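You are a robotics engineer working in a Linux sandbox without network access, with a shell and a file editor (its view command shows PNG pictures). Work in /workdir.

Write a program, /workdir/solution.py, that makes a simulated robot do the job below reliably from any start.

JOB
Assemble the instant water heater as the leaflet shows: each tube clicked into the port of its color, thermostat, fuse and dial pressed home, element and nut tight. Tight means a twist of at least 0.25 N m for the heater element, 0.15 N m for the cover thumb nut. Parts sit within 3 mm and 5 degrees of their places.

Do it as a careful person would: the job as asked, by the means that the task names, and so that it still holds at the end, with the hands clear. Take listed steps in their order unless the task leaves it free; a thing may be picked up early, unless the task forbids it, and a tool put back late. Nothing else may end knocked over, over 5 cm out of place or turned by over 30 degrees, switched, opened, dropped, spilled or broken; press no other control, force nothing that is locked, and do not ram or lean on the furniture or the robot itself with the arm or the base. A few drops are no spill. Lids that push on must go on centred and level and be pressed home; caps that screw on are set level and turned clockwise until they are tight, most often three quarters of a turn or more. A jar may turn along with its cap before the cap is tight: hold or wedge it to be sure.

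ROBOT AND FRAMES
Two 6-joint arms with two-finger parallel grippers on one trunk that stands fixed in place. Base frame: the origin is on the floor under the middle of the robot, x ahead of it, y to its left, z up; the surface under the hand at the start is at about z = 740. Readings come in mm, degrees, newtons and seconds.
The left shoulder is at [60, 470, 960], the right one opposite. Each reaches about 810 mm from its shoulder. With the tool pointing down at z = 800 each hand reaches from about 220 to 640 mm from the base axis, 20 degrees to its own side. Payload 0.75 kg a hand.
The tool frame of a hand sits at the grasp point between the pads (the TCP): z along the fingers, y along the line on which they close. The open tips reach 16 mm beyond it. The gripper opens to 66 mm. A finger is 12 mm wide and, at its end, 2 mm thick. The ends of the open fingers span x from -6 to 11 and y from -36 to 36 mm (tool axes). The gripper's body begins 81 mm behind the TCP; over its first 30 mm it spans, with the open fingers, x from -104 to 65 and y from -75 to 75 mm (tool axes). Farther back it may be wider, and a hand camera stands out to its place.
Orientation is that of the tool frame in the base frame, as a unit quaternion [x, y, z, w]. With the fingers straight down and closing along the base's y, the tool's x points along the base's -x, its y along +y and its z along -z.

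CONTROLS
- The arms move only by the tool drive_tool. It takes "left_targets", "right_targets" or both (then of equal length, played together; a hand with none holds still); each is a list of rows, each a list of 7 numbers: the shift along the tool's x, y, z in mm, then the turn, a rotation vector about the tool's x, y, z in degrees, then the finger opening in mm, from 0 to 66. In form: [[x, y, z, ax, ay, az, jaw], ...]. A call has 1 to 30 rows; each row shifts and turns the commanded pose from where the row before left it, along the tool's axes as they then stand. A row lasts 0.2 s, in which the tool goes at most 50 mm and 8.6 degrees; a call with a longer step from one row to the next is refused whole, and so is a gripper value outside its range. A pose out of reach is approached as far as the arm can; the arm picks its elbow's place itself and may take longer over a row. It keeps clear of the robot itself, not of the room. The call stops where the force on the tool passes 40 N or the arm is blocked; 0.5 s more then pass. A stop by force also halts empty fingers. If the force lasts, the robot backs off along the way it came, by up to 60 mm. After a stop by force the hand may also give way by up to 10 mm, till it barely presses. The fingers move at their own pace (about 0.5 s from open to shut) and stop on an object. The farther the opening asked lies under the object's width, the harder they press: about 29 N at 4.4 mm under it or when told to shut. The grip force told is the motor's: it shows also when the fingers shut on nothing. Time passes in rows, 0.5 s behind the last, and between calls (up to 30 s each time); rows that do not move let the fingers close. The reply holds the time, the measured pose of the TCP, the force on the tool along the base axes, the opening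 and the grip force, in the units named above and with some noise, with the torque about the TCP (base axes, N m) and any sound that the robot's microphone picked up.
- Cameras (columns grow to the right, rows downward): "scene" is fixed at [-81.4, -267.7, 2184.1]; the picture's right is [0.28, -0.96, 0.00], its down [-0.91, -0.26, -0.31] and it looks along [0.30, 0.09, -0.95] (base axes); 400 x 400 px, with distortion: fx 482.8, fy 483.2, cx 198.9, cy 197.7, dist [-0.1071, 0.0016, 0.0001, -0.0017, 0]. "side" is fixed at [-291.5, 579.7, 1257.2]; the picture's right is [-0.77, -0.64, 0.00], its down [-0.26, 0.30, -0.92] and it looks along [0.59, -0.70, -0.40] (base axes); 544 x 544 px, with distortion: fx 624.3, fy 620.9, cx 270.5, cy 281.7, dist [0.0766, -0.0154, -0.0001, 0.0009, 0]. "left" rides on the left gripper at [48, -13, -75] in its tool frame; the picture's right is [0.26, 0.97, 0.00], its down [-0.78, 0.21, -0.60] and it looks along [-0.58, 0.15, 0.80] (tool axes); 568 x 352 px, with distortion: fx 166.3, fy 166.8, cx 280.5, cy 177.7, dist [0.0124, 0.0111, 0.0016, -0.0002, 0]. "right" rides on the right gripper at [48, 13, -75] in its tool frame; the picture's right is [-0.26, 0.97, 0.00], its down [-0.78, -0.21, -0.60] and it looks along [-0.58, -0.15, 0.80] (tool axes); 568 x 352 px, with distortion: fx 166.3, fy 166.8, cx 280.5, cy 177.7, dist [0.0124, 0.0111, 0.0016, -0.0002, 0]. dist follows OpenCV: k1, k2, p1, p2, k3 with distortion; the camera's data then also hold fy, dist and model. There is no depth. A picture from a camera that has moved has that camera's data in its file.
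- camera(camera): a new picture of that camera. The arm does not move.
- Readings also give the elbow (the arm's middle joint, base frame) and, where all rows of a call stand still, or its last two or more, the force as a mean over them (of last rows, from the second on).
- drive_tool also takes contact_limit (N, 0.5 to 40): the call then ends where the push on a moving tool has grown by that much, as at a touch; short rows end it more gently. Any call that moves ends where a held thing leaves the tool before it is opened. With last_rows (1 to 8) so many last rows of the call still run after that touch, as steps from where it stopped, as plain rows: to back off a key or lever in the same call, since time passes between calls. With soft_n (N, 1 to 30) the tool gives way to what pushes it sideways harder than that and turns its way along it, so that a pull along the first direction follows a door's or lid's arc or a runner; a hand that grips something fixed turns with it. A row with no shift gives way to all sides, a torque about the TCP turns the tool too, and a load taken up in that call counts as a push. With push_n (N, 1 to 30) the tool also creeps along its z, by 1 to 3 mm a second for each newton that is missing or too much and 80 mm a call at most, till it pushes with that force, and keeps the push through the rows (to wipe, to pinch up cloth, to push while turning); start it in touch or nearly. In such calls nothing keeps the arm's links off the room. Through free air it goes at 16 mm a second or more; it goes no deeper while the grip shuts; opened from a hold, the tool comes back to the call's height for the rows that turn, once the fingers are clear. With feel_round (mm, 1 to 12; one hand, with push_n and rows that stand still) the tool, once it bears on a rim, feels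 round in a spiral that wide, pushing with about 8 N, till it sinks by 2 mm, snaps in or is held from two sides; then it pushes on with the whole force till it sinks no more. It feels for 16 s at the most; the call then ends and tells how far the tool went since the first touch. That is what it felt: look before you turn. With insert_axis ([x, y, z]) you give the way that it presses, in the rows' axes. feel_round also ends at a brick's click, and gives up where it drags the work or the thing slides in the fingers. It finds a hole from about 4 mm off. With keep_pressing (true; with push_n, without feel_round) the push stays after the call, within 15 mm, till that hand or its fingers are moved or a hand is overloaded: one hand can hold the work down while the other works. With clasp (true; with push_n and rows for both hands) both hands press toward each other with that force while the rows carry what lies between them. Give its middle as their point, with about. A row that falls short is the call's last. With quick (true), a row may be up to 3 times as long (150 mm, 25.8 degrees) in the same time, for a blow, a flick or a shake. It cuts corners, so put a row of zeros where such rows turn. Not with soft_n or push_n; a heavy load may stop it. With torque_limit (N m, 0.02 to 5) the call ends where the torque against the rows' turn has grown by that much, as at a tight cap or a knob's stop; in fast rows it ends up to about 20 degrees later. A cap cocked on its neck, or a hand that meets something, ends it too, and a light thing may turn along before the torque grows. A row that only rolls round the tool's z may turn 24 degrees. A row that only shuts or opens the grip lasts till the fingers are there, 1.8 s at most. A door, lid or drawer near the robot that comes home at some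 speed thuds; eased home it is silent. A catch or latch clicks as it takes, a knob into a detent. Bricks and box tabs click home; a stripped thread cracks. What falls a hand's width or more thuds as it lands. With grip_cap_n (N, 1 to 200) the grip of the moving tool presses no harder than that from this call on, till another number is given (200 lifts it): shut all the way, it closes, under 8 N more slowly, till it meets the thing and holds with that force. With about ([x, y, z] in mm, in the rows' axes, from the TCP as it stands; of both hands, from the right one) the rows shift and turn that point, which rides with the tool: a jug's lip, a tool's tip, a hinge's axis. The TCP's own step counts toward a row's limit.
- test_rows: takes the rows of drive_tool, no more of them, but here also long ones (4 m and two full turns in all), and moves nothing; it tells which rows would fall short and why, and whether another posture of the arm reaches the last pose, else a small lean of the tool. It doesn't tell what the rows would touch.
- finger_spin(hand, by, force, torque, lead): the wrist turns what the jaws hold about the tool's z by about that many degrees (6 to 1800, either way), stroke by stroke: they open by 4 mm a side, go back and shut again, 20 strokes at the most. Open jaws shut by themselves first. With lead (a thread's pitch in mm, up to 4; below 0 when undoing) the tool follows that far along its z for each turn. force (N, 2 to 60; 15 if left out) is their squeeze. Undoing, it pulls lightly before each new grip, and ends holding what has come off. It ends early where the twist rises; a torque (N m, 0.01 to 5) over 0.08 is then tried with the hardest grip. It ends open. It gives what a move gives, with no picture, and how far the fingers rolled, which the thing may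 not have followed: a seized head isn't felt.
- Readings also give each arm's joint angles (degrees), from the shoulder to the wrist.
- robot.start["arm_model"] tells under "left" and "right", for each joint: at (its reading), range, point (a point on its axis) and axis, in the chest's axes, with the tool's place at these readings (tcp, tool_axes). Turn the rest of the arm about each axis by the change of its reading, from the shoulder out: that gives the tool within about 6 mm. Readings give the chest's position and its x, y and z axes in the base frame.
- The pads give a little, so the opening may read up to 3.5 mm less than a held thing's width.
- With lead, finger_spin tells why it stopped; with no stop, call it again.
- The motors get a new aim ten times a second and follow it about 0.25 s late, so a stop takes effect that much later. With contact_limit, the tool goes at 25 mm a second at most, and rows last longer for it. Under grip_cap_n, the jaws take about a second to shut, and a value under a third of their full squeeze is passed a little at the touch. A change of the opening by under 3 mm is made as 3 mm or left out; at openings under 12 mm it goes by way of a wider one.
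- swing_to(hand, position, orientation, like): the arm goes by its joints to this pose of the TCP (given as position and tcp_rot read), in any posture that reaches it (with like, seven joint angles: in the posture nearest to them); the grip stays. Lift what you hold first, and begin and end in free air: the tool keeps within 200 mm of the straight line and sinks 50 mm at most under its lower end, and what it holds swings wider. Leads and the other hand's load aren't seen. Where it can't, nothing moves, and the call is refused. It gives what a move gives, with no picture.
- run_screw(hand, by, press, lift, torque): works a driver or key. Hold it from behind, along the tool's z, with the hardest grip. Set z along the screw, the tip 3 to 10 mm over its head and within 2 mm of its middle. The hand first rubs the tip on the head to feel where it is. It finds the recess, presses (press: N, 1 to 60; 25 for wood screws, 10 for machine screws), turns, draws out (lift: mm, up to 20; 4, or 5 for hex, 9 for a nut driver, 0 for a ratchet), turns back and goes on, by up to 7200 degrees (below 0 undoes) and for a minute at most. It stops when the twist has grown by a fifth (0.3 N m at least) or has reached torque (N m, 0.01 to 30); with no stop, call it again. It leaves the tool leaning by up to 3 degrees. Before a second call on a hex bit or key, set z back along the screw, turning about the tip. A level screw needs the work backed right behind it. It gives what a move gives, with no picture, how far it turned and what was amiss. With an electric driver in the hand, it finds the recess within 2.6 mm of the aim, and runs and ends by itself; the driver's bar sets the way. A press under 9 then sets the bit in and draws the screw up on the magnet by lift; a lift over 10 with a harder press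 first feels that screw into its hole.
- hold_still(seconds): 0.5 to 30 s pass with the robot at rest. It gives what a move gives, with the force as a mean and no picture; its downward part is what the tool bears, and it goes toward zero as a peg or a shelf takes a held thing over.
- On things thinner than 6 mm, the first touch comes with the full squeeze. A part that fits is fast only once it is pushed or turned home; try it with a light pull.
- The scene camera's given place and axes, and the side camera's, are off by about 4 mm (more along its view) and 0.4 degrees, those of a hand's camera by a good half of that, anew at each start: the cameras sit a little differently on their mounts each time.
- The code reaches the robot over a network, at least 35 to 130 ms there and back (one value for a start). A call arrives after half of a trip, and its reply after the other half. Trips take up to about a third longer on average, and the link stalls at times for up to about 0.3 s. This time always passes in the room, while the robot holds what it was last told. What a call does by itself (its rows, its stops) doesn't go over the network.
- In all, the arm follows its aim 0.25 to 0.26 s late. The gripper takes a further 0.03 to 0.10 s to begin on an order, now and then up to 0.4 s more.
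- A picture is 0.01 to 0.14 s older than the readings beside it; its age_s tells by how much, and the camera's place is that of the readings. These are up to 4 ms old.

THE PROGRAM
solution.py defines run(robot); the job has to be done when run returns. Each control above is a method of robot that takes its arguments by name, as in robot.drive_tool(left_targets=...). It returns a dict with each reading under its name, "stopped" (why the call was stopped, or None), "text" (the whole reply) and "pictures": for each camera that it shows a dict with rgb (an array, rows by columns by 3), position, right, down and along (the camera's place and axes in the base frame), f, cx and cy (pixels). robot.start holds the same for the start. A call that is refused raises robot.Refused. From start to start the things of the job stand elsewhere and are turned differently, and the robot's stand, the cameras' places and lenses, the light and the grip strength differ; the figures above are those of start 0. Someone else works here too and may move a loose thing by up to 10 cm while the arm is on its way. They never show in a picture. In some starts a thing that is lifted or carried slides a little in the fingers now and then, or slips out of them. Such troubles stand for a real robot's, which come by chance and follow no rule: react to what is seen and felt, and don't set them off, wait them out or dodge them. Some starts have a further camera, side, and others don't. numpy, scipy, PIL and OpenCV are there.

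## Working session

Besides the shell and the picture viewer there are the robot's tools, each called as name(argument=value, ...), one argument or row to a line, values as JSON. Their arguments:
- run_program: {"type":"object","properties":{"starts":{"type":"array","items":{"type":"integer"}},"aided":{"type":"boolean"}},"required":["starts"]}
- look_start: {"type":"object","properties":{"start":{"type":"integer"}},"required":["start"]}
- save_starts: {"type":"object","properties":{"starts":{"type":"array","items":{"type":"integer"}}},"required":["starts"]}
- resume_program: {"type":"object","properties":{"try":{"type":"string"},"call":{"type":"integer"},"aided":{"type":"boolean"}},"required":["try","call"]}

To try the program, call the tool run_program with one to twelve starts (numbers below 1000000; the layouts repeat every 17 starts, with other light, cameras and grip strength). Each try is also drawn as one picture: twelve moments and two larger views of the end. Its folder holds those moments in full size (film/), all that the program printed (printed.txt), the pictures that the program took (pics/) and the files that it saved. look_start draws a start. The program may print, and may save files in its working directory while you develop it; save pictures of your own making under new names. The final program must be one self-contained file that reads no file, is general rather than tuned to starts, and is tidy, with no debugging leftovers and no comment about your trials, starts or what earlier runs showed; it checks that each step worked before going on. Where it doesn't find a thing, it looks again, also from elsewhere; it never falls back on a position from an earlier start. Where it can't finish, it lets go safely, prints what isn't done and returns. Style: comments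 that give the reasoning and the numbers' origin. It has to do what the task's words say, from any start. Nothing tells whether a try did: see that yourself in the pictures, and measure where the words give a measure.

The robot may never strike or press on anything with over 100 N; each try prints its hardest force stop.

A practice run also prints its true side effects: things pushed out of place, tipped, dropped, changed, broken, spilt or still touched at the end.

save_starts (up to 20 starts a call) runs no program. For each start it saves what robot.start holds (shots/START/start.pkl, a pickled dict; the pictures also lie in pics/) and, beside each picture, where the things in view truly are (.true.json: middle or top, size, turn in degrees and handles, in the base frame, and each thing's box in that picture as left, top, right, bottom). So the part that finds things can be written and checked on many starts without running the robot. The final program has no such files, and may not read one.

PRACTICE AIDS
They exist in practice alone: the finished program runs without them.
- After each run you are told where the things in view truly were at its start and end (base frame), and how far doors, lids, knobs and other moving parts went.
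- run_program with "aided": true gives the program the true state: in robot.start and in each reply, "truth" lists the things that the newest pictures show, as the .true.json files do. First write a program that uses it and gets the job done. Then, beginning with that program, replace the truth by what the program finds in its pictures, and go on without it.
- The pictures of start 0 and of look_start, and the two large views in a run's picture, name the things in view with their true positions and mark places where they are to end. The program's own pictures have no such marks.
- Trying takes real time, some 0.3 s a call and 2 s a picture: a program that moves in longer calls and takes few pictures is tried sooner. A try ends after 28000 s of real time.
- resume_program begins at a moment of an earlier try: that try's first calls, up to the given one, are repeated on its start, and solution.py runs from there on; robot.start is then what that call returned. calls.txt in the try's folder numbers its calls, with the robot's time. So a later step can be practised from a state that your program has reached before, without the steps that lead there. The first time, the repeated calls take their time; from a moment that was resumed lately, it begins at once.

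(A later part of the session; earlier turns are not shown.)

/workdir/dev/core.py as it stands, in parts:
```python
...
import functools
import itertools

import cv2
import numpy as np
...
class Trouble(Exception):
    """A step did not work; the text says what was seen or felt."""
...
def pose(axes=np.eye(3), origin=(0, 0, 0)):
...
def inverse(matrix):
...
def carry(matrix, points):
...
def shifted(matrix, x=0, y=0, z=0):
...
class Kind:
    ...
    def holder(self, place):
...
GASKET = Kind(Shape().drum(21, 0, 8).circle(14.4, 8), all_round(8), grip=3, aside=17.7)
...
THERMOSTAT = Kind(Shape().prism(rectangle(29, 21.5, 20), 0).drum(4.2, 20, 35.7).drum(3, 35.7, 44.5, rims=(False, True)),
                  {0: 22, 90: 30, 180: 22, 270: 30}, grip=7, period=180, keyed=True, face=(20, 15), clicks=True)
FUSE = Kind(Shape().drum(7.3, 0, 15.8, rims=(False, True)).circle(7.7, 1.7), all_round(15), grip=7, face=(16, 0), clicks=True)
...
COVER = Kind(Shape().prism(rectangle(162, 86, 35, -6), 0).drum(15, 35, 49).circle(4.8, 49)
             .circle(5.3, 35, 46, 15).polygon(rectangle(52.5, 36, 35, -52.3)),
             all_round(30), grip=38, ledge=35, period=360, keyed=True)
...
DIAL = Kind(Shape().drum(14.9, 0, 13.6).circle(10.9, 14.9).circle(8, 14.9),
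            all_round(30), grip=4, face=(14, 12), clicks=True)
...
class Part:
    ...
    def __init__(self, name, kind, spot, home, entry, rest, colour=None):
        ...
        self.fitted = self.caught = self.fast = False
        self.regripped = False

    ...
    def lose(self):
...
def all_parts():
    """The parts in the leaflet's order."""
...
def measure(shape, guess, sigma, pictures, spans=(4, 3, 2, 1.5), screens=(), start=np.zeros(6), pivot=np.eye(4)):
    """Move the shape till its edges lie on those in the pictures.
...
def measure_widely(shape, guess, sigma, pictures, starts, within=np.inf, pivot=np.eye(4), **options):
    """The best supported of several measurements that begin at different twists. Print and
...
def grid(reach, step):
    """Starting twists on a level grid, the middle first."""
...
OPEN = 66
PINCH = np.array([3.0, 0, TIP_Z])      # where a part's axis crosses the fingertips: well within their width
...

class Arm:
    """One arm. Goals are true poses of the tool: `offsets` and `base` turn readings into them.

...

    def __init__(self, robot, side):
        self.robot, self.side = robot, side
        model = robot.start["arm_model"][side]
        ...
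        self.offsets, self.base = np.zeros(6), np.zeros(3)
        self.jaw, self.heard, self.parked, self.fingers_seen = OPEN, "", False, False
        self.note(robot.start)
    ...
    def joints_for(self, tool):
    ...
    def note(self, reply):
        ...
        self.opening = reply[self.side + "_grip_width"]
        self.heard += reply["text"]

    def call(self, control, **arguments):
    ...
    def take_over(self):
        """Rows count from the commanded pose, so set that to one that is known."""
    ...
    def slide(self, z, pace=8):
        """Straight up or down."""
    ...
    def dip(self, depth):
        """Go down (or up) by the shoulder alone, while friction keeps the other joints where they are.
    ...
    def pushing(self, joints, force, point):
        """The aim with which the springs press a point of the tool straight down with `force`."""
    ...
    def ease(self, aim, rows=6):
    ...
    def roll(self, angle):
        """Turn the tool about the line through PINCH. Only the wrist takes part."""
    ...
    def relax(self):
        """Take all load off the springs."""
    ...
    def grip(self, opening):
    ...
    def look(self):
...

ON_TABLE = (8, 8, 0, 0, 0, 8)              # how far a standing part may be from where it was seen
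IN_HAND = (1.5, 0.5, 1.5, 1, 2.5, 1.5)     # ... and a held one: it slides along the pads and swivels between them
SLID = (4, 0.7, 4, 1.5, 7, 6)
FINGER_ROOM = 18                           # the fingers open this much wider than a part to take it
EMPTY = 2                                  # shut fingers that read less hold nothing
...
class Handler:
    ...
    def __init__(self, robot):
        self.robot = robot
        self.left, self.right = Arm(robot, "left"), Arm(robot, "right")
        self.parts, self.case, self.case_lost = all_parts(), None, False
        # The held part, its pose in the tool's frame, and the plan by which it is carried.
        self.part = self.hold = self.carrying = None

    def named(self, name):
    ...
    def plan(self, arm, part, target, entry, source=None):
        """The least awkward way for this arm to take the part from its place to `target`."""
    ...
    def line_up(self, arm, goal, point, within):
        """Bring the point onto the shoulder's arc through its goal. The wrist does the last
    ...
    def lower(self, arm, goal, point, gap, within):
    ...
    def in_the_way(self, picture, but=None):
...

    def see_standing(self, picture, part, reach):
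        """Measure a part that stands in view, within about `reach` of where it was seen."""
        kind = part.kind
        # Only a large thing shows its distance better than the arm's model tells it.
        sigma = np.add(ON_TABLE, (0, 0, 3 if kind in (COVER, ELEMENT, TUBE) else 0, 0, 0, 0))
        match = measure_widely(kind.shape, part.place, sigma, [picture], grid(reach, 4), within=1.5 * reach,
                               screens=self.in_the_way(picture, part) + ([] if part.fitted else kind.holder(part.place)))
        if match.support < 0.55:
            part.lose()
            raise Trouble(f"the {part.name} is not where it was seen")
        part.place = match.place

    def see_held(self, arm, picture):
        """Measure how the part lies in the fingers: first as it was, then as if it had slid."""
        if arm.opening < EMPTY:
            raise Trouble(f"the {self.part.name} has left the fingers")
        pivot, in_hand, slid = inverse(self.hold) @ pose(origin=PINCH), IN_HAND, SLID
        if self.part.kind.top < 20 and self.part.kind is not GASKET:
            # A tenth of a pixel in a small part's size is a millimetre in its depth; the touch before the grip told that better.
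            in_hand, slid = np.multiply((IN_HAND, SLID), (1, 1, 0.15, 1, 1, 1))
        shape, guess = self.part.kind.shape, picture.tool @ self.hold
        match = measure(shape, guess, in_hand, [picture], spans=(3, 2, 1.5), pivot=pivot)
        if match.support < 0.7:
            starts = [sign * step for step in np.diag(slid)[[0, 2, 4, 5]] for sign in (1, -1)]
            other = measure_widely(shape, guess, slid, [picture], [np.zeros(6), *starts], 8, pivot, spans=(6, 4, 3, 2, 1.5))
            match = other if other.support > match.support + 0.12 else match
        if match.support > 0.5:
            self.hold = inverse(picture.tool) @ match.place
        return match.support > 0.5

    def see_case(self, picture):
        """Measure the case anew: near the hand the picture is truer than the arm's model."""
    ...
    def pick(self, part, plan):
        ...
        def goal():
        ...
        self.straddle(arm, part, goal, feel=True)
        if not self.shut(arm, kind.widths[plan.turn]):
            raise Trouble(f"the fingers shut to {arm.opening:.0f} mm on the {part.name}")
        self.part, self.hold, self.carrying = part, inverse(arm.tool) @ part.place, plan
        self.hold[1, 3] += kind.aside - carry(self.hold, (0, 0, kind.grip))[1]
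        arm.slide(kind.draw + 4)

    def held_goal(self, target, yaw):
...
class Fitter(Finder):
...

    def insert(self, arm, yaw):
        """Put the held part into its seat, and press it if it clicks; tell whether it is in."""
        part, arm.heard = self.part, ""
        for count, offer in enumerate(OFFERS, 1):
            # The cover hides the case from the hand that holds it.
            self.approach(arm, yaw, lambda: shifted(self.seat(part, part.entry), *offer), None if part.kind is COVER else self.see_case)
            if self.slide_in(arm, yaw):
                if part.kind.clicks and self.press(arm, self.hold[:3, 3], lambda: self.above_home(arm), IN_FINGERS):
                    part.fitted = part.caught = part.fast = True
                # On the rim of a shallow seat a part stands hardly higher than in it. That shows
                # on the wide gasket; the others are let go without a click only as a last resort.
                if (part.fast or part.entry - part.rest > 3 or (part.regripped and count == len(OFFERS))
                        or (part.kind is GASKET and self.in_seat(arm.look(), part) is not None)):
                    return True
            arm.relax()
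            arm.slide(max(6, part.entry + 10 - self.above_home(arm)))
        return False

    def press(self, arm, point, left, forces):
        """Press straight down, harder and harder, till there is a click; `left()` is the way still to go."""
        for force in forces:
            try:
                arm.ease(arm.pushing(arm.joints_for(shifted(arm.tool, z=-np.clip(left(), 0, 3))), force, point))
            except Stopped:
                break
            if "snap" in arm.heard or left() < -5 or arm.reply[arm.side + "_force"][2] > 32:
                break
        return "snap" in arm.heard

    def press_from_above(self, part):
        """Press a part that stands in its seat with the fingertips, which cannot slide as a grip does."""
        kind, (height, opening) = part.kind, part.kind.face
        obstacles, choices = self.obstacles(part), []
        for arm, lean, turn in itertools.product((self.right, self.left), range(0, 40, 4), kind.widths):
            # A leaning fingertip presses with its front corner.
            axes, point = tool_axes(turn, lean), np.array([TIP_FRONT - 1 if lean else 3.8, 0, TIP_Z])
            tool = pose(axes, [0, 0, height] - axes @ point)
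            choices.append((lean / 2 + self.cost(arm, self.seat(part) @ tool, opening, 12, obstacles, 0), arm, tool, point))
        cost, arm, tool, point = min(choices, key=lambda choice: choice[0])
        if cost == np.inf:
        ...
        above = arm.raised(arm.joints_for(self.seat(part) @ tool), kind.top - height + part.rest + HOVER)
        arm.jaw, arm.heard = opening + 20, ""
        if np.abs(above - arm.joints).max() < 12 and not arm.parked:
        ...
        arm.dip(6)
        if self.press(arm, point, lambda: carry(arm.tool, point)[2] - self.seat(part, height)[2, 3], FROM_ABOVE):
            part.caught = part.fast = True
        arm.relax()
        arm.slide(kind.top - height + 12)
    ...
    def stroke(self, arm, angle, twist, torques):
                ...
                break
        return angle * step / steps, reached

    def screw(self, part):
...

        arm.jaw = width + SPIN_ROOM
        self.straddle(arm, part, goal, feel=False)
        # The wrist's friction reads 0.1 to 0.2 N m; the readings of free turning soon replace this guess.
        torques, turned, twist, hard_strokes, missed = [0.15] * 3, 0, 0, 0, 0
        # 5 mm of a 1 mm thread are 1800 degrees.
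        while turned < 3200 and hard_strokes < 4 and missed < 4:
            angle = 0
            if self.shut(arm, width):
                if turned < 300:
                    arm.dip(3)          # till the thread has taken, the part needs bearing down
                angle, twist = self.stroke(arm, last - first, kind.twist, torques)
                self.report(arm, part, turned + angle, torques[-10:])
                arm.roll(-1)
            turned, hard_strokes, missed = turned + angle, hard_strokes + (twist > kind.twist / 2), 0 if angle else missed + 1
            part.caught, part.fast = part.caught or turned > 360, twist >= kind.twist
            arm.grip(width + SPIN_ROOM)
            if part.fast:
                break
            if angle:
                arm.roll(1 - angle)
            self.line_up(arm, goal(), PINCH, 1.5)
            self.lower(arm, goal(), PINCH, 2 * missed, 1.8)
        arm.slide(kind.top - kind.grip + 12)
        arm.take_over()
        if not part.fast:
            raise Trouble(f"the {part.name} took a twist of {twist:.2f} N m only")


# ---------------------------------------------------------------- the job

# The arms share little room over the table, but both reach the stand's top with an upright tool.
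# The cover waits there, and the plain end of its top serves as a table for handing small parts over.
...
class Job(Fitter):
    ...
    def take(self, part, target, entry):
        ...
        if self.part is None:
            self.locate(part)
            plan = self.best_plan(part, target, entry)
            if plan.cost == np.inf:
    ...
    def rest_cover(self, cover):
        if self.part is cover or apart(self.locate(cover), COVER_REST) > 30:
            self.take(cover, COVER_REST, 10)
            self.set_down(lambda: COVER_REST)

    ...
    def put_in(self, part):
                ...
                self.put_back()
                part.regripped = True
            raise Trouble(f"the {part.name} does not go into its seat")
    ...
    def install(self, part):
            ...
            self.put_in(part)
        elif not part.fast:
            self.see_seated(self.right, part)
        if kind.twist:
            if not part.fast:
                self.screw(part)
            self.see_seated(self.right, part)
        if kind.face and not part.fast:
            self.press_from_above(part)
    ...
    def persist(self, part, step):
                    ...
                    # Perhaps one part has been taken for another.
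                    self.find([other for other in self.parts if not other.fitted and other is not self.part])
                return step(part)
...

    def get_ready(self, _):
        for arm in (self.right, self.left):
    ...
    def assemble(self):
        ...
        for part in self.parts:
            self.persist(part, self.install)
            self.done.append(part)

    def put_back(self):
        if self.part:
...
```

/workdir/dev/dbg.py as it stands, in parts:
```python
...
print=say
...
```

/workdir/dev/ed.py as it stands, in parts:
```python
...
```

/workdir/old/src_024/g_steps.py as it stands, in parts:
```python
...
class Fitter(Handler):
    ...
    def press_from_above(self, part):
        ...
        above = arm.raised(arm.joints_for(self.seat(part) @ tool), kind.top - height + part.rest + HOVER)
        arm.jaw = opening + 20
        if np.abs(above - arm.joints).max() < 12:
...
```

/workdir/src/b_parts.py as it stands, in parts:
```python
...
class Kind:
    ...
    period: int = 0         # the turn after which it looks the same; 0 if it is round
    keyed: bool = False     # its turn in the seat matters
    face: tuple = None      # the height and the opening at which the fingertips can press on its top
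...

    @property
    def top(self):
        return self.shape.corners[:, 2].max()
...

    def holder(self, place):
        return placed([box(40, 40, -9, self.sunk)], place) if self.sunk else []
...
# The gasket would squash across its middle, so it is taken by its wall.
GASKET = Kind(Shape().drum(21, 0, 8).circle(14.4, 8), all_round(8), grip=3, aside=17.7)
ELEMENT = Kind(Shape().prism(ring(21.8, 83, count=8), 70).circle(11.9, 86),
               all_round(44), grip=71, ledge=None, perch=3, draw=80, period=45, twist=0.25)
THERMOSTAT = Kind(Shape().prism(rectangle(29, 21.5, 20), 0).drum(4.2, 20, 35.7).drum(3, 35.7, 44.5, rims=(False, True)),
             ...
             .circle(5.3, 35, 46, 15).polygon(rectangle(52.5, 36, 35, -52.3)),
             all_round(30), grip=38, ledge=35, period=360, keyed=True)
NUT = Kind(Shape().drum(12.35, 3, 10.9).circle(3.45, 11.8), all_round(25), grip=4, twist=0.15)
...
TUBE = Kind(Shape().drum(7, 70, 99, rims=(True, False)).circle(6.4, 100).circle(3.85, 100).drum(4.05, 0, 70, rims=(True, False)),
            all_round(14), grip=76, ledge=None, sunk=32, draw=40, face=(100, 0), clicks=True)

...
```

```bash
cd /workdir/dev; cat > e2.py <<'E'
from ed import *
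sub('a_geom','import itertools\n','import itertools\nimport re\n')
# ---- hearing
sub('d_arm','''class Arm:
''','''class Ears:
    """Counts the clicks of parts going home, less the pops of parts coming loose again."""

    def __init__(self):
        self.clicks = 0

    def listen(self, reply):
        sounds = re.findall(r"\\b(?:snap|pop)\\b", reply["text"])
        self.clicks += sounds.count("snap") - sounds.count("pop")


class Arm:
''')
sub('d_arm','''    def __init__(self, robot, side):
        self.robot, self.side = robot, side''','''    def __init__(self, robot, side, ears):
        self.robot, self.side, self.ears = robot, side, ears''')
sub('d_arm','''        self.jaw, self.heard, self.parked, self.fingers_seen = OPEN, "", False, False''','''        self.jaw, self.parked, self.fingers_seen = OPEN, False, False''')
sub('d_arm','''        self.heard += reply["text"]
''','''        self.ears.listen(reply)
''')
sub('f_hands','''        self.robot = robot
        self.left, self.right = Arm(robot, "left"), Arm(robot, "right")''','''        self.robot, self.ears = robot, Ears()
        self.left, self.right = Arm(robot, "left", self.ears), Arm(robot, "right", self.ears)''')
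sub('f_hands','''        # The held part, its pose in the tool's frame, and the plan by which it is carried.
        self.part = self.hold = self.carrying = None''','''        # The held part, its pose in the tool's frame (now, and when it was gripped), and the plan by which it is carried.
        self.part = self.hold = self.gripped = self.carrying = None''')
between('f_hands','ON_TABLE =','FINGER_ROOM','''# How far a part may be from where it is thought to be (x, y, z, then the turns about them), for a large
# and for a small one: as a rule, and after a mishap. A tenth of a pixel in a small part's outline is a
# millimetre in its distance or some degrees in its tilt, so those are left to the touch and to its flat foot.
STANDING = {True: [(8, 8, 3, 0, 0, 8), (8, 8, 5, 4, 4, 8)], False: [(8, 8, 0, 0, 0, 8), (8, 8, 5, 0, 0, 8)]}
# A held part slides along the pads and swivels between them.
IN_HAND = {True: [(1.5, 0.5, 1.5, 1, 2.5, 1.5), (4, 0.7, 4, 1.5, 7, 6)], False: [(1.5, 0.5, 0.3, 0.3, 0.5, 1.5), (4, 0.7, 1, 0.3, 2, 6)]}
CLEARLY = 0.14                             # the gain in support for which a mishap is believed
''')
between('f_hands','    def see_standing','    def see_case','''    def see_standing(self, picture, part, reach):
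        """Measure a part that stands in view, within about `reach` of where it was seen."""
        screens = self.in_the_way(picture, part) + ([] if part.fitted else part.kind.holder(part.place))
        usual, mishap = (measure_widely(part.kind.shape, part.place, sigma, [picture], grid(reach, 4), 1.5 * reach, screens=screens)
                         for sigma in STANDING[part.kind.large])
        # In the hand's shadow a dark part shows its outline only.
        if max(usual.support, mishap.support) < (0.3 if part.found_again else 0.52):
            part.lose()
            raise Trouble(f"the {part.name} is not where it was seen")
        part.place = (mishap if mishap.support > usual.support + CLEARLY else usual).place

    def see_held(self, arm, picture):
        """Measure how the part lies in the fingers: first as it was gripped, then as if it had slid."""
        if arm.opening < EMPTY:
            raise Trouble(f"the {self.part.name} has left the fingers")
        kind, guess, pivot = self.part.kind, picture.tool @ self.gripped, inverse(self.gripped) @ pose(origin=PINCH)
        usual, mishap = IN_HAND[kind.large]
        match = measure(kind.shape, guess, usual, [picture], spans=(3, 2, 1.5), pivot=pivot)
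        if match.support < 0.7:
            starts = [share * step for step in np.diag(mishap)[[0, 2, 4, 5]] for share in (0.5, -0.5, 1, -1)]
            other = measure_widely(kind.shape, guess, mishap, [picture], starts, 8, pivot, spans=(5, 3, 2, 1.5))
            # Close behind a small part, the rim of its seat looks much like its foot.
            if other.support > max(match.support + CLEARLY, 0.5 if kind.large else 0.72):
                match, self.gripped = other, inverse(picture.tool) @ other.place
        if match.support > 0.5:
            self.hold = inverse(picture.tool) @ match.place
        return match.support > 0.5

''')
sub('f_hands','''        if not self.shut(arm, kind.widths[plan.turn]):
''','''        if not self.shut(arm, kind.widths[plan.turn]):
            part.lose()
''')
sub('f_hands','''        arm.slide(kind.draw + 4)
''','''        self.gripped = self.hold
        arm.slide(kind.draw + 4)
''')
# ---- pressing
between('h_steps','    def insert(','    def press_from_above','''    def insert(self, arm, yaw):
        """Put the held part into its seat, and press it if it clicks; tell whether it is in."""
        part, mute = self.part, 0
        for offer in OFFERS:
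            # The cover hides the case from the hand that holds it.
            self.approach(arm, yaw, lambda: shifted(self.seat(part, part.entry), *offer), None if part.kind is COVER else self.see_case)
            if self.slide_in(arm, yaw):
                clicks, mute = self.ears.clicks, mute + 1
                if part.kind.clicks:
                    self.press(arm, part, self.hold[:3, 3], lambda: self.above_home(arm), IN_FINGERS)
                # On the rim of a shallow seat a part stands hardly higher than in it. That shows
                # on the wide gasket; the others are let go without a click only as a last resort.
                if (part.fast or self.ears.clicks > clicks or part.entry - part.rest > 3 or (part.regrips >= 2 and mute == 3)
                        or (part.kind is GASKET and self.in_seat(arm.look(), part) is not None)):
                    return True
            arm.relax()
            arm.slide(max(6, part.entry + 10 - self.above_home(arm)))
            if mute == 3 and part.kind.clicks:
                break           # the pressing may have skewed it in the fingers
        return False

    def clicks_due(self):
        return sum(part.fast and part.kind.clicks for part in self.parts)

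    def press(self, arm, part, point, left, forces):
        """Press straight down, harder and harder, till the part clicks; `left()` is the way still to go."""
        # The dial can lever the thermostat loose, and then presses that back in before it clicks itself.
        wanted = 1 + (self.clicks_due() if part.kind is DIAL else min(self.clicks_due(), self.ears.clicks))
        for force in forces:
            try:
                arm.ease(arm.pushing(arm.joints_for(shifted(arm.tool, z=-np.clip(left(), 0, 3))), force, point))
            except Stopped:
                break
            if self.ears.clicks >= wanted or left() < -5 or arm.reply[arm.side + "_force"][2] > 32:
                break
        if self.ears.clicks >= wanted:
            part.fitted = part.caught = part.fast = True

''')
sub('h_steps','''        arm.jaw, arm.heard = opening + 20, ""''','''        arm.jaw = opening + 20''')
sub('h_steps','''        if self.press(arm, point, lambda: carry(arm.tool, point)[2] - self.seat(part, height)[2, 3], FROM_ABOVE):
            part.caught = part.fast = True
''','''        self.press(arm, part, point, lambda: carry(arm.tool, point)[2] - self.seat(part, height)[2, 3], FROM_ABOVE)
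''')
sub('h_steps','''                break
        return angle * step / steps, reached''','''                break
        if twist <= reached < twist + 0.1:
            arm.roll(5)         # a little more, since friction in the wrist reads as twist, too
        return angle * step / steps, reached''')
sub('b_parts','self.regripped = False','self.regrips = 0')
sub('i_job','part.regripped = True','part.regrips += 1')
sub('i_job','''            self.locate(part)
            stop =''','''            self.locate(cover)
            self.locate(part)
            stop =''')
sub('i_job','''if not other.fitted and other is not self.part])''','''if not other.fitted and other.kind is not COVER and other is not self.part])''')
sub('i_job','''            self.persist(part, self.install)
            self.done.append(part)
''','''            self.persist(part, self.install)
            self.mend()
            self.done.append(part)
''')
sub('i_job','''    def get_ready(''','''    def mend(self):
        """Press home again what was heard coming loose. Under the cover only the dial can do that."""
        covered, missing = self.named("cover").fitted, self.clicks_due() - self.ears.clicks
        if missing > 0 and covered and not self.named("dial").fitted:
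            return
        for part in self.parts:
            if missing > 0 and part.fast and part.kind.clicks and not (covered and part.kind in (THERMOSTAT, FUSE)):
                part.caught = part.fast = False
                self.persist(part, self.install)
                missing -= part.fast
                part.caught = part.fast = True
        self.ears.clicks = self.clicks_due()

    def get_ready(''')
E
python3 e2.py && ./mk.sh full && python3 lint.py core.py; grep -n "heard" ../src/*.py dbg.py; python3 - <<'E'
import pickle
s=pickle.load(open('/workdir/shots/0/start.pkl','rb'));print(s.keys());print(s['text'][:1500])
from vw import *
print({p.name:p.kind.large for p in all_parts()})
for run in('026_start12','026_start3'):
  L=load(run);H=Job(FakeRobot(12));cov=H.named('cover');n=0
  for i,(tag,p,k) in enumerate(L):
    if tag=='over' and i>144 and p.spot[0]<250 and n<7:
        n+=1;H.case=k['case']
        print(i,p.spot.round(),[(float(round(s.score,2)),s.place[:2,3].round()) for s in H.sightings(cov,p) if s.score>0.25])
E
```

```text
no attr self note_done 1655
no attr self report_find 1252
no attr self report 1551
no attr self note_trouble 1687
unused [] []
long [676, 824, 907, 913, 1000, 1032, 1123, 1397, 1471, 1683, 1717]
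../src/b_parts.py:33:    clicks: bool = False    # it is heard going home
../src/i_job.py:126:        """Press home again what was heard coming loose. Under the cover only the dial can do that."""
dbg.py:33:    if extra(reply) and reply['t']>0 and extra(reply)!='heard: snap': say('   !',round(reply['t']),extra(reply))
dict_keys(['stopped', 'text', 't', 'left_position', 'left_tcp_rot', 'left_force', 'left_wrist_torque', 'left_grip_width', 'left_gripper_force', 'left_joint angles', 'left_elbow', 'right_position', 'right_tcp_rot', 'right_force', 'right_wrist_torque', 'right_grip_width', 'right_gripper_force', 'right_joint angles', 'right_elbow', 'chest position', 'chest axes', 'pictures', 'arm_model'])
t: 0.0
left_position: [289.3, 3.9, 1053.6]
left_tcp_rot: [0.003, 1.0, 0.01, -0.005]
left_force: [-1.3, 0.3, -0.7]
left_wrist_torque: [-0.04, -0.02, 0.01]
left_grip_width: 66.1
left_gripper_force: 0.0
left_joint angles: [63.8, 42.0, 0.0, 26.4, 0.1, 112.9, 63.5]
left_elbow: [168.1, 249.8, 1143.1]
right_position: [373.8, -442.1, 1082.7]
right_tcp_rot: [0.0, 1.0, -0.002, -0.01]
right_force: [0.4, 0.7, 0.2]
right_wrist_torque: [0.01, 0.04, 0.0]
right_grip_width: 66.1
right_gripper_force: 0.1
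right_joint angles: [5.1, -7.6, 0.0, 94.3, -0.1, 94.4, 5.1]
right_elbow: [79.1, -467.9, 1264.9]
chest position: [-0.0, 0.0, 959.9]
chest axes: [[1.0, 0.0, 0.0], [0.0, 1.0, 0.0], [0.0, 0.0, 1.0]]
{'gasket': True, 'element': True, 'thermostat': False, 'fuse': np.False_, 'collet for the blue port': np.False_, 'collet for the white port': np.False_, 'collet for the red port': np.False_, 'cover': True, 'thumb nut': np.False_, 'dial': np.False_, 'blue tube': True, 'white tube': True, 'red tube': True}
190 [ 170. -150.] []
193 [170.   0.] [(0.6, array([120.,  42.]))]
197 [170. 150.] []
201 [156.  32.] [(0.76, array([120.,  39.]))]
204 [67. 41.] [(0.72, array([120.,  39.]))]
207 [170.   0.] [(0.57, array([119.,  41.]))]
210 [151.  37.] [(0.78, array([120.,  39.]))]
181 [ 170. -150.] []
184 [170.   0.] []
188 [170. 150.] []
193 [155.  34.] [(0.76, array([120.,  42.]))]
196 [65. 43.] [(0.74, array([120.,  43.]))]
199 [170.   0.] []
202 [ 170. -150.] []
```

```bash
cd /workdir/dev; cat > e3.py <<'E'
from ed import *
between('b_parts','''    @property
    def large(self):''','    def holder','')
sub('b_parts','''    keyed: bool = False ''','''    large: bool = False     # a picture shows its distance and tilt better than the arm's readings tell them
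    keyed: bool = False ''')
sub('b_parts','all_round(8), grip=3, aside=17.7)','all_round(8), grip=3, aside=17.7, large=True)')
sub('b_parts','draw=80, period=45, twist=0.25)','draw=80, period=45, large=True, twist=0.25)')
sub('b_parts','period=360, keyed=True)','period=360, large=True, keyed=True)')
sub('b_parts','draw=40, face=(100, 0)','draw=40, large=True, face=(100, 0)')
sub('f_hands','''            self.hold = inverse(picture.tool) @ match.place
        return''','''            self.hold = inverse(picture.tool) @ match.place
        # A small part is always measured from the same start, lest the errors of many pictures add up.
        if kind.large:
            self.gripped = self.hold
        return''')
E
python3 e3.py; ./mk.sh full; python3 lq.py 026_start7 585 680 | cut -c1-170
```

```text
319 585 r roll   [52.8 47.8 45.5 -3.1 88.3 30.4] a-q [-0.  -2.8  4.6  0.1 -3.8  0.8] [392.6 -33.  886.6] 43 Fz6 
320 587 r roll   [52.7 47.6 45.8 -3.1 88.  49.4] a-q [ 0.1 -2.6  4.2 -0.1 -3.4  0.8] [392.8 -32.8 886. ] 43 Fz13 
321 588 r roll   [52.6 47.7 45.7 -3.1 88.4 68.5] a-q [ 0.1 -2.7  4.4 -0.2 -3.5  0.6] [392.8 -33.  885.9] 43 Fz6 
322 590 r roll   [52.6 47.7 45.7 -3.3 88.5 87.5] a-q [ 0.1 -2.7  4.3 -0.1 -3.4  0.7] [393.2 -32.9 885.5] 43 Fz9 
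323 591 r roll   [ 52.7  47.9  45.4  -3.4  89.1 106.4] a-q [ 0.1 -2.9  4.7  0.  -3.7  0.7] [393.2 -33.  885.6] 43 Fz7 
324 593 r roll   [ 52.7  47.9  45.5  -3.4  89.3 125.7] a-q [ 0.  -2.9  4.6  0.1 -3.7  0.5] [393.1 -33.3 885.5] 43 Fz8 
326 594 r roll   [ 52.7  47.9  45.5  -3.4  89.3 125.7] a-q [ 0.  -2.9  4.6  0.1 -3.7 -0.5] [393.1 -33.3 885.5] 43 Fz12 
327 595 r grip   [ 52.7  48.2  45.5  -3.5  88.5 125.7] a-q [ 0.  -3.2  4.6  0.2 -2.9 -0.5] [395.2 -31.2 882.2] 54 Fz5 
328 600 r roll   [52.5 48.4 45.3 -3.1 88.4 14.1] a-q [ 0.2 -3.4  4.8  0.3 -4.  -1.9] [394.5 -35.3 882.1] 56 Fz8 
329 601 r follow [52.7 48.  45.2 -3.1 88.  13.8] a-q [ 0.1 -4.   4.9  0.5 -4.4 -0.6] [394.7 -32.5 885.5] 54 Fz5 
330 603 r nudge  [52.5 48.  45.3 -2.5 88.4 13.5] a-q [ 0.2 -4.   4.8  0.5 -4.2 -0.9] [393.4 -33.9 885.7] 54 Fz0 
331 604 r nudge  [52.4 48.  45.2 -2.3 88.8 13.2] a-q [ 0.4 -4.   4.9  0.7 -4.5 -1.1] [392.7 -35.  886. ] 54 Fz2 
332 606 r nudge  [52.2 47.9 45.4 -1.6 88.5 12.8] a-q [ 0.5 -3.9  4.7  0.6 -4.3 -1. ] [392.6 -34.  886.3] 54 Fz6 
333 608 r dip    [52.3 48.  45.  -1.6 88.4 12.7] a-q [ 0.5 -4.5  5.1  0.5 -4.3 -0.9] [392.9 -32.3 887.1] 54 Fz5 
334 609 r dip    [52.2 48.  44.9 -1.4 88.7 12.5] a-q [ 0.5 -4.9  5.2  0.4 -4.6 -0.7] [392.4 -32.8 887.7] 54 Fz4 
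335 610 r grip   [52.2 47.7 45.3 -1.5 88.3 12.5] a-q [ 0.5 -4.6  4.8  0.5 -4.1 -0.7] [393.  -32.5 888.3] 43 Fz1 
336 612 r roll   [52.1 47.6 45.7 -1.5 88.1 30.3] a-q [ 0.6 -4.5  4.4  0.2 -3.9  0.5] [392.6 -33.3 887.2] 43 Fz-1 
337 614 r roll   [52.1 47.6 45.6 -1.6 88.2 49.3] a-q [ 0.6 -4.5  4.5  0.1 -3.8  0.5] [392.8 -32.6 887.2] 43 Fz1 
338 615 r roll   [52.1 47.7 45.5 -1.8 88.3 68.2] a-q [ 0.6 -4.6  4.6  0.1 -3.7  0.6] [393.3 -31.9 887.3] 43 Fz3 
339 617 r roll   [52.2 47.6 45.5 -1.9 88.4 87.2] a-q [ 0.6 -4.5  4.5  0.2 -3.6  0.6] [393.3 -31.4 887.5] 43 Fz-1 
340 618 r roll   [ 52.3  47.7  45.3  -2.2  88.9 106.4] a-q [ 0.4 -4.6  4.7  0.5 -3.8  0.4] [393.2 -31.6 887.5] 44 Fz-1 
341 620 r roll   [ 52.5  47.9  45.2  -2.2  89.1 125.3] a-q [ 0.3 -4.8  4.9  0.6 -3.8  0.5] [392.3 -30.5 886.8] 44 Fz-2 
343 621 r roll   [ 52.5  47.9  45.2  -2.2  89.1 125.4] a-q [ 0.2 -4.8  4.9  0.6 -3.8 -0.6] [392.1 -30.3 886.7] 44 Fz-0 
344 622 r grip   [ 52.6  47.9  44.8  -1.9  89.1 125. ] a-q [ 0.1 -4.8  5.3  0.3 -3.8 -0.2] [391.4 -27.4 888.8] 54 Fz-2 
345 626 r roll   [52.6 47.8 44.  -1.4 88.8 12.5] a-q [ 0.1 -4.7  6.1  0.3 -4.7 -0.7] [391.3 -27.7 894.2] 54 Fz-2 
346 628 r follow [53.4 47.7 43.9 -2.8 87.2 13.2] a-q [-0.6 -5.   6.2  0.2 -3.7 -0. ] [393.9 -21.6 895.2] 54 Fz5 
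347 630 r nudge  [53.  47.6 44.2 -4.  89.6 13.4] a-q [-0.3 -4.8  5.9  0.4 -3.9  0.3] [394.  -34.2 895.3] 54 Fz-1 
348 631 r nudge  [53.  47.5 44.5 -3.4 89.3 13.6] a-q [-0.2 -4.7  5.5  0.4 -3.7  0.2] [392.4 -32.9 894.5] 54 Fz-0 
349 632 r dip    [53.  48.7 44.4 -3.3 89.5 13.8] a-q [0. 0. 0. 0. 0. 0.] [390.7 -33.8 883.6] 54 Fz2 stopped in row 3 (right hand): the force
350 636 r follow [53.  48.9 39.2 -3.2 95.3 13.9] a-q [ 0.  -1.3 -1.1 -0.   0.6 -0.1] [389.1 -35.3 909.3] 54 Fz1 
351 PIC seated element
352 638 r follow [53.1 43.7 39.3 -3.2 95.2 13.9] a-q [ 0.  -1.3 -0.9  0.   0.3 -0.1] [390.3 -33.2 958.6] 54 Fz4 
353 640 r follow [52.9 38.1 49.5 -2.8 84.2 16.2] a-q [-0.  -1.5 -0.5  0.2 -0.1 -0.1] [394.9 -26.9 959.3] 54 Fz-2 
354 642 r follow [52.9 41.3 50.1 -2.7 83.6 16.2] a-q [-0.  -1.  -1.2  0.1  0.4 -0.1] [394.  -27.8 924.5] 54 Fz-0 
355 PIC standing element
356 645 r dip    [52.9 44.1 49.5 -2.7 84.1 16.2] a-q [-0.  -0.7 -0.6  0.1  0.  -0.1] [393.1 -29.  900.6] 54 Fz-1 
357 647 r dip    [52.9 44.5 49.7 -2.7 84.  16.1] a-q [-0.  -0.5 -0.7  0.2  0.  -0. ] [392.8 -30.1 895.5] 54 Fz-1 
358 PIC standing element
359 648 r dip    [52.9 45.2 49.5 -2.7 84.1 16.1] a-q [-0.  -0.8 -0.5  0.1 -0.  -0. ] [392.6 -30.  890.1] 54 Fz1 
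360 649 r dip    [52.8 45.2 49.7 -2.6 83.9 16.1] a-q [ 0.  -0.6 -0.7 -0.   0.2 -0. ] [392.5 -30.  889.7] 54 Fz0 
361 651 r grip   [52.9 45.2 49.6 -2.7 83.9 16.1] a-q [ 0.  -0.6 -0.7  0.1  0.1 -0. ] [392.6 -30.2 889.6] 43 Fz1 
362 652 r dip    [52.9 45.2 49.5 -2.7 84.  16.1] a-q [ 0.  -0.3 -0.6  0.1  0.1 -0. ] [392.7 -30.1 889.6] 43 Fz7 
363 654 r roll   [52.8 45.4 49.3 -2.7 84.4 34.1] a-q [ 0.1 -0.5 -0.3 -0.2 -0.2  0.5] [392.6 -30.4 889.8] 43 Fz1 
364 655 r roll   [52.7 45.2 49.6 -2.8 84.2 52.5] a-q [ 0.1 -0.3 -0.6 -0.3  0.1  0.6] [392.5 -30.1 889.3] 43 Fz7 
365 657 r roll   [52.7 45.3 49.5 -2.9 84.6 70.9] a-q [ 0.2 -0.4 -0.5 -0.2 -0.   0.7] [392.8 -30.5 889.3] 43 Fz6 
366 658 r roll   [52.7 45.4 49.3 -3.1 84.9 89.4] a-q [ 0.1 -0.5 -0.4 -0.1 -0.2  0.7] [392.8 -30.4 889.1] 43 Fz5 
367 660 r roll   [ 52.8  45.6  48.9  -3.3  85.7 106.8] a-q [ 0.  -0.8  0.1  0.1 -0.6  1.8] [392.7 -30.8 889.1] 43 Fz1 
369 660 r roll   [ 52.8  45.7  48.8  -3.2  85.7 107. ] a-q [ 0.1 -0.8  0.2  0.  -0.7  0.6] [392.8 -30.8 889. ] 43 Fz9 
370 662 r grip   [ 52.7  45.7  49.   -3.1  85.  107.4] a-q [ 0.1 -0.9 -0.  -0.1  0.1  0.2] [394.2 -29.1 887.7] 54 Fz4 
371 664 r follow [ 52.8  45.6  44.3  -3.   89.9 107.4] a-q [-0.  -1.5 -0.1 -0.1 -0.5 -0.1] [393.8 -28.7 913.3] 54 Fz-4 
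372 PIC seated element
374 668 r follow [ 52.8  41.3  43.6  -2.9  90.6 107.4] a-q [-0.1 -1.6 -0.4 -0.1  0.1  0. ] [394.4 -26.9 959.2] 54 Fz2 
375 672 r follow [ 15.4  -8.  112.4  -2.5  75.9   2.6] a-q [ 0.1 -0.7 -0.4 -0.1  0.2 -0.1] [ 349.2 -390.2  976.5] 54 Fz1 
376 678 l follow [-44.2  -4.8 114.9   0.6  37.6  45.9] a-q [-0.1 -1.  -0.2  0.1 -0.5 -0. ] [359.4 182.7 975. ] 40 Fz-2 
```

```bash
cd /workdir/dev; python3 lq.py 026_start7 440 586 | cut -c1-130 | awk 'NR%1==0' | grep -v "roll  " | cut -c1-118
```

```text
231 449 r grip   [ 52.6  46.3  48.7  -2.7  86.1 125.8] a-q [ 0.2 -1.5  1.5  0.2 -1.2 -0.4] [392.8 -31.7 883.4] 54 Fz5 
233 455 r nudge  [52.4 46.7 48.6 -2.2 85.9 12.7] a-q [ 0.3 -1.8  1.6  0.6 -2.5 -1.1] [391.3 -35.9 880.6] 54 Fz4 
234 457 r nudge  [52.3 46.5 48.8 -1.6 85.3 12.7] a-q [ 0.4 -1.6  1.3  0.4 -2.2 -1.1] [391.4 -33.8 881.2] 55 Fz10 
235 458 r dip    [52.3 46.6 48.6 -1.5 85.6 12.7] a-q [ 0.4 -2.9  1.6  0.3 -2.6 -1. ] [391.  -33.9 881.7] 55 Fz1 
236 460 r dip    [52.3 46.4 48.7 -1.4 85.4 12.6] a-q [ 0.4 -3.7  1.5  0.2 -2.3 -0.9] [391.1 -33.  882.6] 54 Fz-4 
237 461 r dip    [52.5 45.6 48.7 -1.5 84.9 11.9] a-q [ 0.2 -3.7  1.5  0.2 -1.8 -0.3] [391.7 -29.9 890.9] 54 Fz-5 
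238 462 r dip    [52.6 45.6 48.7 -1.6 84.9 12. ] a-q [ 0.1 -0.7  1.5  0.4 -1.8 -0.3] [391.9 -29.7 890.7] 54 Fz9 
239 464 r grip   [52.4 45.8 48.5 -1.9 85.1 12.4] a-q [ 0.3 -0.9  1.7  0.7 -2.  -0.7] [393.6 -31.2 889.8] 43 Fz11 
248 475 r grip   [ 52.2  46.9  48.1  -1.8  86.2 124.7] a-q [ 0.5 -2.   2.1 -0.  -1.9 -0.1] [393.3 -30.6 881.2] 54 Fz2 
250 481 r nudge  [52.6 47.1 47.8 -1.8 86.4 12.5] a-q [ 0.1 -2.2  2.4  0.  -3.  -1. ] [389.6 -33.1 881.4] 54 Fz3 
251 483 r dip    [52.7 47.  48.  -2.  86.1 12.4] a-q [ 0.1 -3.1  2.2  0.2 -2.7 -1. ] [390.2 -32.6 881.4] 54 Fz1 
252 484 r dip    [52.6 46.8 48.1 -1.8 85.9 12.4] a-q [ 0.1 -3.9  2.1  0.  -2.5 -0.9] [390.  -32.3 881.8] 54 Fz0 
253 486 r dip    [52.7 45.6 48.5 -2.  85.1 11.9] a-q [ 0.  -3.7  1.7  0.2 -1.7 -0.4] [392.  -30.  891.2] 54 Fz-0 
254 487 r dip    [52.6 45.8 48.3 -1.9 85.2 11.8] a-q [ 0.1 -0.8  1.9  0.2 -1.8 -0.4] [392.  -30.1 890.9] 54 Fz10 
255 488 r dip    [52.7 46.3 47.9 -2.  85.9 12. ] a-q [-0.  -1.1  2.3  0.3 -2.5 -0.5] [391.  -30.8 888.2] 54 Fz8 
256 489 r grip   [52.5 46.5 47.6 -2.2 86.1 12.5] a-q [ 0.2 -1.3  2.6  0.5 -2.7 -1. ] [392.9 -32.1 887.9] 43 Fz9 
265 500 r grip   [ 52.5  47.3  47.3  -2.6  86.9 124.7] a-q [ 0.2 -2.1  2.9  0.3 -2.3 -0.2] [394.  -31.  881.3] 54 Fz5 
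267 506 r follow [53.  46.9 48.  -2.4 85.9 13.7] a-q [-0.3 -2.9  2.1 -0.2 -2.4 -0.5] [388.7 -30.7 882.4] 54 Fz-0 
268 508 r nudge  [53.2 46.9 47.4 -3.4 86.4 13.3] a-q [-0.5 -2.9  2.7  0.  -2.7 -0.3] [390.8 -31.7 884.8] 54 Fz5 
269 510 r nudge  [53.2 46.7 47.7 -3.8 86.1 13.4] a-q [-0.4 -2.7  2.4  0.1 -2.2 -0.1] [392.2 -32.7 885.2] 54 Fz1 
270 511 r dip    [53.2 46.8 47.5 -3.8 86.3 13.3] a-q [-0.4 -3.4  2.6  0.1 -2.4  0. ] [392.2 -32.4 886. ] 54 Fz-2 
271 512 r dip    [53.1 46.7 47.5 -3.6 86.2 13.4] a-q [-0.4 -3.8  2.5 -0.1 -2.2 -0. ] [392.3 -32.1 886.2] 54 Fz2 
272 514 r dip    [53.1 46.8 46.8 -3.8 86.6 13.3] a-q [-0.4 -4.5  3.3  0.1 -2.7  0. ] [393.7 -31.9 888.7] 54 Fz-2 
273 515 r grip   [53.1 46.6 47.1 -3.8 86.4 13.3] a-q [-0.4 -4.3  3.   0.1 -2.4  0. ] [393.6 -31.8 889. ] 43 Fz-0 
282 526 r grip   [ 52.9  46.4  47.4  -4.3  87.5 126.3] a-q [-0.2 -4.1  2.7  0.1 -2.3  0. ] [394.9 -33.1 889.9] 54 Fz-4
284 532 r follow [52.9 46.  46.6 -2.6 86.1 12.9] a-q [-0.1 -3.3  3.5  0.  -2.5  0.3] [394.3 -27.4 897.5] 54 Fz-1 
285 534 r nudge  [52.9 46.  46.8 -3.2 86.7 13.3] a-q [-0.1 -3.2  3.3  0.4 -2.   0.2] [394.1 -31.2 896.9] 54 Fz1 
286 536 r nudge  [52.9 46.  46.8 -3.  87.5 13.4] a-q [-0.1 -3.3  3.3  0.4 -2.4  0.2] [391.6 -33.1 896.8] 54 Fz-0 
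287 537 r dip    [52.9 47.7 46.7 -3.  87.7 14.1] a-q [-0.2 -2.   3.4  0.4 -2.6 -0.5] [389.9 -34.8 880.6] 54 Fz6 
288 539 r dip    [52.9 47.8 46.6 -2.9 87.8 13.9] a-q [-0.2 -3.2  3.5  0.4 -2.7 -0.4] [389.7 -34.8 880.6] 54 Fz3 
289 540 r dip    [52.9 47.7 46.7 -2.8 87.7 13.9] a-q [-0.1 -4.2  3.4  0.3 -2.6 -0.3] [389.6 -34.7 880.7] 54 Fz1 
290 542 r dip    [52.9 47.2 46.  -2.8 88.  13.7] a-q [-0.1 -4.7  4.   0.2 -2.9 -0.1] [391.2 -32.8 889.7] 54 Fz-4 
291 543 r grip   [52.9 47.2 46.  -3.  88.  13.6] a-q [-0.1 -4.7  4.1  0.4 -2.9 -0. ] [391.8 -33.  889.8] 43 Fz-1 
300 554 r grip   [ 52.8  46.9  46.4  -3.5  88.9 126.6] a-q [-0.1 -4.4  3.7  0.4 -2.5 -0. ] [392.1 -33.3 890.1] 54 Fz-2
302 560 r dip    [52.9 47.9 46.4 -3.  87.8 14.2] a-q [-0.2 -1.5  3.7  0.4 -2.8 -0.6] [390.1 -34.3 880.7] 54 Fz12 
303 561 r dip    [53.  48.  46.2 -3.  88.1 14.2] a-q [-0.2 -3.   3.8  0.4 -3.  -0.6] [389.9 -34.6 880.6] 54 Fz8 
304 563 r dip    [52.9 48.  46.1 -2.9 88.3 13.9] a-q [-0.2 -4.1  4.   0.3 -3.3 -0.3] [389.4 -35.  881.1] 54 Fz-3 
305 565 r dip    [52.9 47.8 46.1 -2.7 88.1 13.6] a-q [-0.1 -4.9  3.9  0.1 -3.  -0. ] [389.7 -33.7 883.1] 54 Fz-3 
306 566 r dip    [52.8 47.  46.1 -2.8 87.9 13.6] a-q [-0.1 -4.9  4.   0.2 -2.9  0. ] [391.5 -32.9 891.2] 54 Fz-2 
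307 567 r dip    [53.  48.  46.1 -3.  88.2 14.1] a-q [-0.2 -1.7  4.   0.4 -3.2 -0.5] [389.5 -34.5 880.9] 54 Fz12 
308 569 r grip   [52.9 48.3 45.6 -2.9 88.7 14.3] a-q [-0.1 -2.   4.5  0.3 -3.6 -0.8] [389.9 -34.9 880.8] 49 Fz12 
309 570 r grip   [52.9 48.3 45.7 -2.8 88.6 14.2] a-q [-0.1 -1.9  4.3  0.2 -3.5 -0.7] [389.7 -34.8 880.8] 54 Fz14 
310 571 r nudge  [52.9 48.1 46.  -2.9 88.4 14.1] a-q [-0.2 -1.8  4.1  0.3 -3.6 -1.3] [389.7 -34.8 880.6] 54 Fz11 
311 573 r nudge  [52.9 48.1 46.  -3.  88.2 14. ] a-q [-0.2 -1.8  4.   0.3 -3.9 -1.9] [390.  -34.7 880.7] 54 Fz12 
312 575 r dip    [52.9 48.1 46.  -2.9 88.3 13.3] a-q [-0.1 -3.1  4.1  0.2 -4.  -1.1] [389.9 -35.  880.9] 54 Fz11 
313 577 r dip    [52.9 47.9 46.3 -2.9 88.1 13.3] a-q [-0.1 -4.2  3.7  0.2 -3.7 -1.1] [389.8 -34.9 881. ] 54 Fz-1 
314 578 r dip    [52.9 47.8 46.5 -2.9 88.  13.2] a-q [-0.2 -5.3  3.6  0.2 -3.7 -1. ] [389.5 -35.1 881.5] 54 Fz-5 
315 580 r dip    [52.8 46.2 46.1 -2.9 87.2 12.5] a-q [-0.1 -5.   4.   0.2 -2.8 -0.3] [394.  -30.2 898. ] 54 Fz-4 
316 581 r dip    [53.  47.4 46.  -3.2 87.7 13. ] a-q [-0.2 -1.5  4.1  0.5 -3.3 -0.9] [392.1 -32.4 887. ] 54 Fz12 
317 583 r dip    [53.  47.4 46.  -3.2 87.7 12.9] a-q [-0.2 -2.4  4.   0.5 -3.3 -0.8] [392.  -32.4 887. ] 54 Fz7 
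318 584 r grip   [52.9 47.5 45.9 -3.2 87.8 13.1] a-q [-0.1 -2.5  4.2  0.5 -3.5 -1. ] [392.6 -33.1 886.9] 43 Fz8 
```

```bash
cd /workdir/dev; cat > t19.py <<'E'
from fake import *
import glob,os
for d in sorted(glob.glob(f'/workdir/runs/{sys.argv[1]}_*')):
    L=pickle.load(open(d+'/log.pkl','rb'))
    for nm in('element','thumb nut'):
        I=[i for i,(tag,p,k) in enumerate(L) if tag=='stroke' and k['name']==nm]
        if I:
            A=np.array([L[i-1][2]['aim']-L[i-1][2]['q'] for i in I]);q=L[I[0]-1][2]['q']
            print(os.path.basename(d)[9:],nm[:4],'q',q[:5].round(0),'elbow',A[:,2].round(1)[:12],'z',np.array([L[i][2]['z'] for i in I]).round(0)[:12].astype(int)%100)
E
python3 t19.py 026
```

```text
1 elem q [56. 39. 62.  2. 80.] elbow [-0.4 -0.7 -0.7 -1.  -1.  -0.8 -1.2 -1.1 -1.3] z [88 87 86 88 89 88 89 89 88]
10 elem q [48. 39. 61. -0. 80.] elbow [-0.7 -0.6 -0.3 -0.3 -0.4 -0.3 -0.6 -0.3 -0.4] z [88 88 89 87 91 89 88 88 89]
10 thum q [46. 26. 75. -1. 80.] elbow [-0.6 -0.2 -0.7 -0.2 -0.1 -0.2  0.5  0.   0.1  0.2  0.3  0.6] z [33 32 34 33 31 34 31 32 34 33 32 32]
11 elem q [37. 31. 75. -4. 74.] elbow [-0.5 -1.  -1.  -1.4 -1.6 -1.8 -2.2 -2.7 -0.4 -0.6] z [88 89 88 91 89 87 94 88 87 90]
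11 thum q [41. 37. 56. -4. 88.] elbow [-0.5 -0.2 -0.1  0.1  0.3 -0.   0.4  0.8  0.7  0.8  1.   1.3] z [33 30 33 32 31 34 32 34 31 33 36 34]
14 elem q [51. 41. 58. -4. 79.] elbow [-0.3 -0.4 -0.4 -0.4 -0.  -0.8  0.  -0.4 -0.2] z [88 90 87 89 88 90 88 89 89]
14 thum q [48. 28. 71. -4. 79.] elbow [-0.1  0.2 -0.2  0.4  0.1  0.2  0.3  0.6  0.6  0.8  0.8] z [33 31 33 30 33 33 32 34 32 32 35]
2 elem q [44. 24. 87.  3. 70.] elbow [-0.2  0.   0.   0.1  0.7  0.9  0.9  0.9  1.3  1.5  1.8] z [88 87 88 90 86 87 90 91 91 88 92]
5 elem q [50. 45. 50.  1. 83.] elbow [-0.5 -1.2 -1.2 -1.3 -2.2 -2.3 -1.8 -1.9 -2.7] z [89 87 90 88 88 89 88 92 89]
5 thum q [45. 41. 49. -0. 89.] elbow [-0.6 -0.4 -0.8  0.1 -0.1  0.3 -0.   0.4  0.8  0.8  1.1] z [33 33 32 31 33 34 35 31 32 32 33]
6 elem q [35. 37. 65.  1. 79.] elbow [-0.2 -0.2 -0.5 -0.5 -1.  -0.6 -1.  -1.3 -1.1 -1.4] z [88 90 90 88 88 87 88 90 87 90]
6 thum q [40. 38. 54.  0. 90.] elbow [-0.8 -0.4 -0.4 -0.4  0.3 -0.2  0.4  0.6  1.   1.3  1.1] z [32 33 32 34 31 34 35 33 33 33 32]
7 elem q [53. 45. 50. -3. 85.] elbow [-0.   0.8  1.7  1.9  2.7  2.6  3.7  4.6  4.9  0.1] z [88 89 90 88 86 89 90 85 87 89]
7 thum q [48. 44. 43. -4. 85.] elbow [-0.5  0.3  0.4  0.3  0.2  1.1  0.8  1.8  1.9  1.9  2.2  2.5] z [32 35 31 32 34 33 37 38 32 34 35 36]
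8 elem q [52. 46. 49.  2. 84.] elbow [-0.4 -0.2  0.5  0.6  1.   1.3  1.3  1.6  1.7] z [87 89 87 89 85 88 88 88 87]
9 elem q [46. 27. 82.  2. 72.] elbow [-0.3 -0.4 -0.1 -0.1 -0.1 -0.1  0.   0.1  0.1  0.1] z [87 88 90 87 87 88 89 90 90 88]
9 thum q [40. 26. 73.  1. 79.] elbow [-0.4  0.  -0.4 -0.2  0.4  0.   0.4  0.3  0.6  0.7  0.9] z [33 31 31 32 31 30 33 34 37 33 32]
```

```bash
cd /workdir/dev; cat > e4.py <<'E'
from ed import *
between('h_steps','        arm.jaw = width + SPIN_ROOM\n        self.straddle',None,'''        # The wrist's friction reads 0.1 to 0.2 N m; the readings of free turning soon replace this guess.
        torques, turned, twist, hard_strokes, missed = [0.15] * 3, 0, 0, 0, 0
        arm.jaw = width + SPIN_ROOM
        # 5 mm of a 1 mm thread are 1800 degrees.
        while not part.fast and turned < 3200 and hard_strokes < 4 and missed < 4:
            # Hundreds of rows let the commanded pose drift, so every third stroke begins with a fresh look.
            self.straddle(arm, part, goal, feel=False)
            for left in (2, 1, 0):
                angle = 0
                if self.shut(arm, width):
                    if turned < 300:
                        arm.dip(3)          # till the thread has taken, the part needs bearing down
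                    angle, twist = self.stroke(arm, last - first, kind.twist, torques)
                    self.report(arm, part, turned + angle, torques[-10:])
                    arm.roll(-1)
                turned, hard_strokes, missed = turned + angle, hard_strokes + (twist > kind.twist / 2), 0 if angle else missed + 1
                part.caught, part.fast = part.caught or turned > 360, twist >= kind.twist
                arm.grip(width + SPIN_ROOM)
                if part.fast or not angle or not left:
                    break
                arm.roll(1 - angle)
                self.line_up(arm, goal(), PINCH, 1.5)
                self.lower(arm, goal(), PINCH, 0, 1.8)
            arm.slide(kind.top - kind.grip + 12)
            arm.take_over()
            self.see_seated(arm, part)
        if not part.fast:
            raise Trouble(f"the {part.name} took a twist of {twist:.2f} N m only")
''')
sub('i_job','''        if kind.twist:
            if not part.fast:
                self.screw(part)
            self.see_seated(self.right, part)
''','''        if kind.twist and not part.fast:
            self.screw(part)
''')
sub('i_job','''        elif not part.fast:
            self.see_seated(self.right, part)''','''        elif not (part.fast and kind.clicks):
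            self.see_seated(self.right, part)''')
E
python3 e4.py; ./mk.sh full; python3 lint.py core.py; sed -n '/def install/,/def draw_back/p' ../src/i_job.py
```

```text
no attr self note_done 1654
no attr self report_find 1251
no attr self report 1552
no attr self note_trouble 1686
unused [] []
long [672, 820, 903, 909, 996, 1031, 1122, 1396, 1470, 1682, 1716]
    def install(self, part):
        """One step of the leaflet, from wherever an earlier attempt left off."""
        kind = part.kind
        if not part.fitted:
            self.put_in(part)
        elif not (part.fast and kind.clicks):
            self.see_seated(self.right, part)
        if kind.twist and not part.fast:
            self.screw(part)
        if kind.face and not part.fast:
            self.press_from_above(part)
        if kind.face and not part.fast and (kind.clicks or self.height(part) > 1.5):
            self.press_from_above(part)
        # A click is proof enough; else the picture, which is good to a millimetre, has to show the part down.
        if kind.clicks and part.fast:
            part.place = self.seat(part)
        if self.height(part) > 2.5:
            part.fitted, part.fast = part.caught, False
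            raise Trouble(f"the {part.name} stands {self.height(part):.1f} mm high")
        self.note_done(part, self.height(part), part.fast and kind.clicks)

    def draw_back(self):
```

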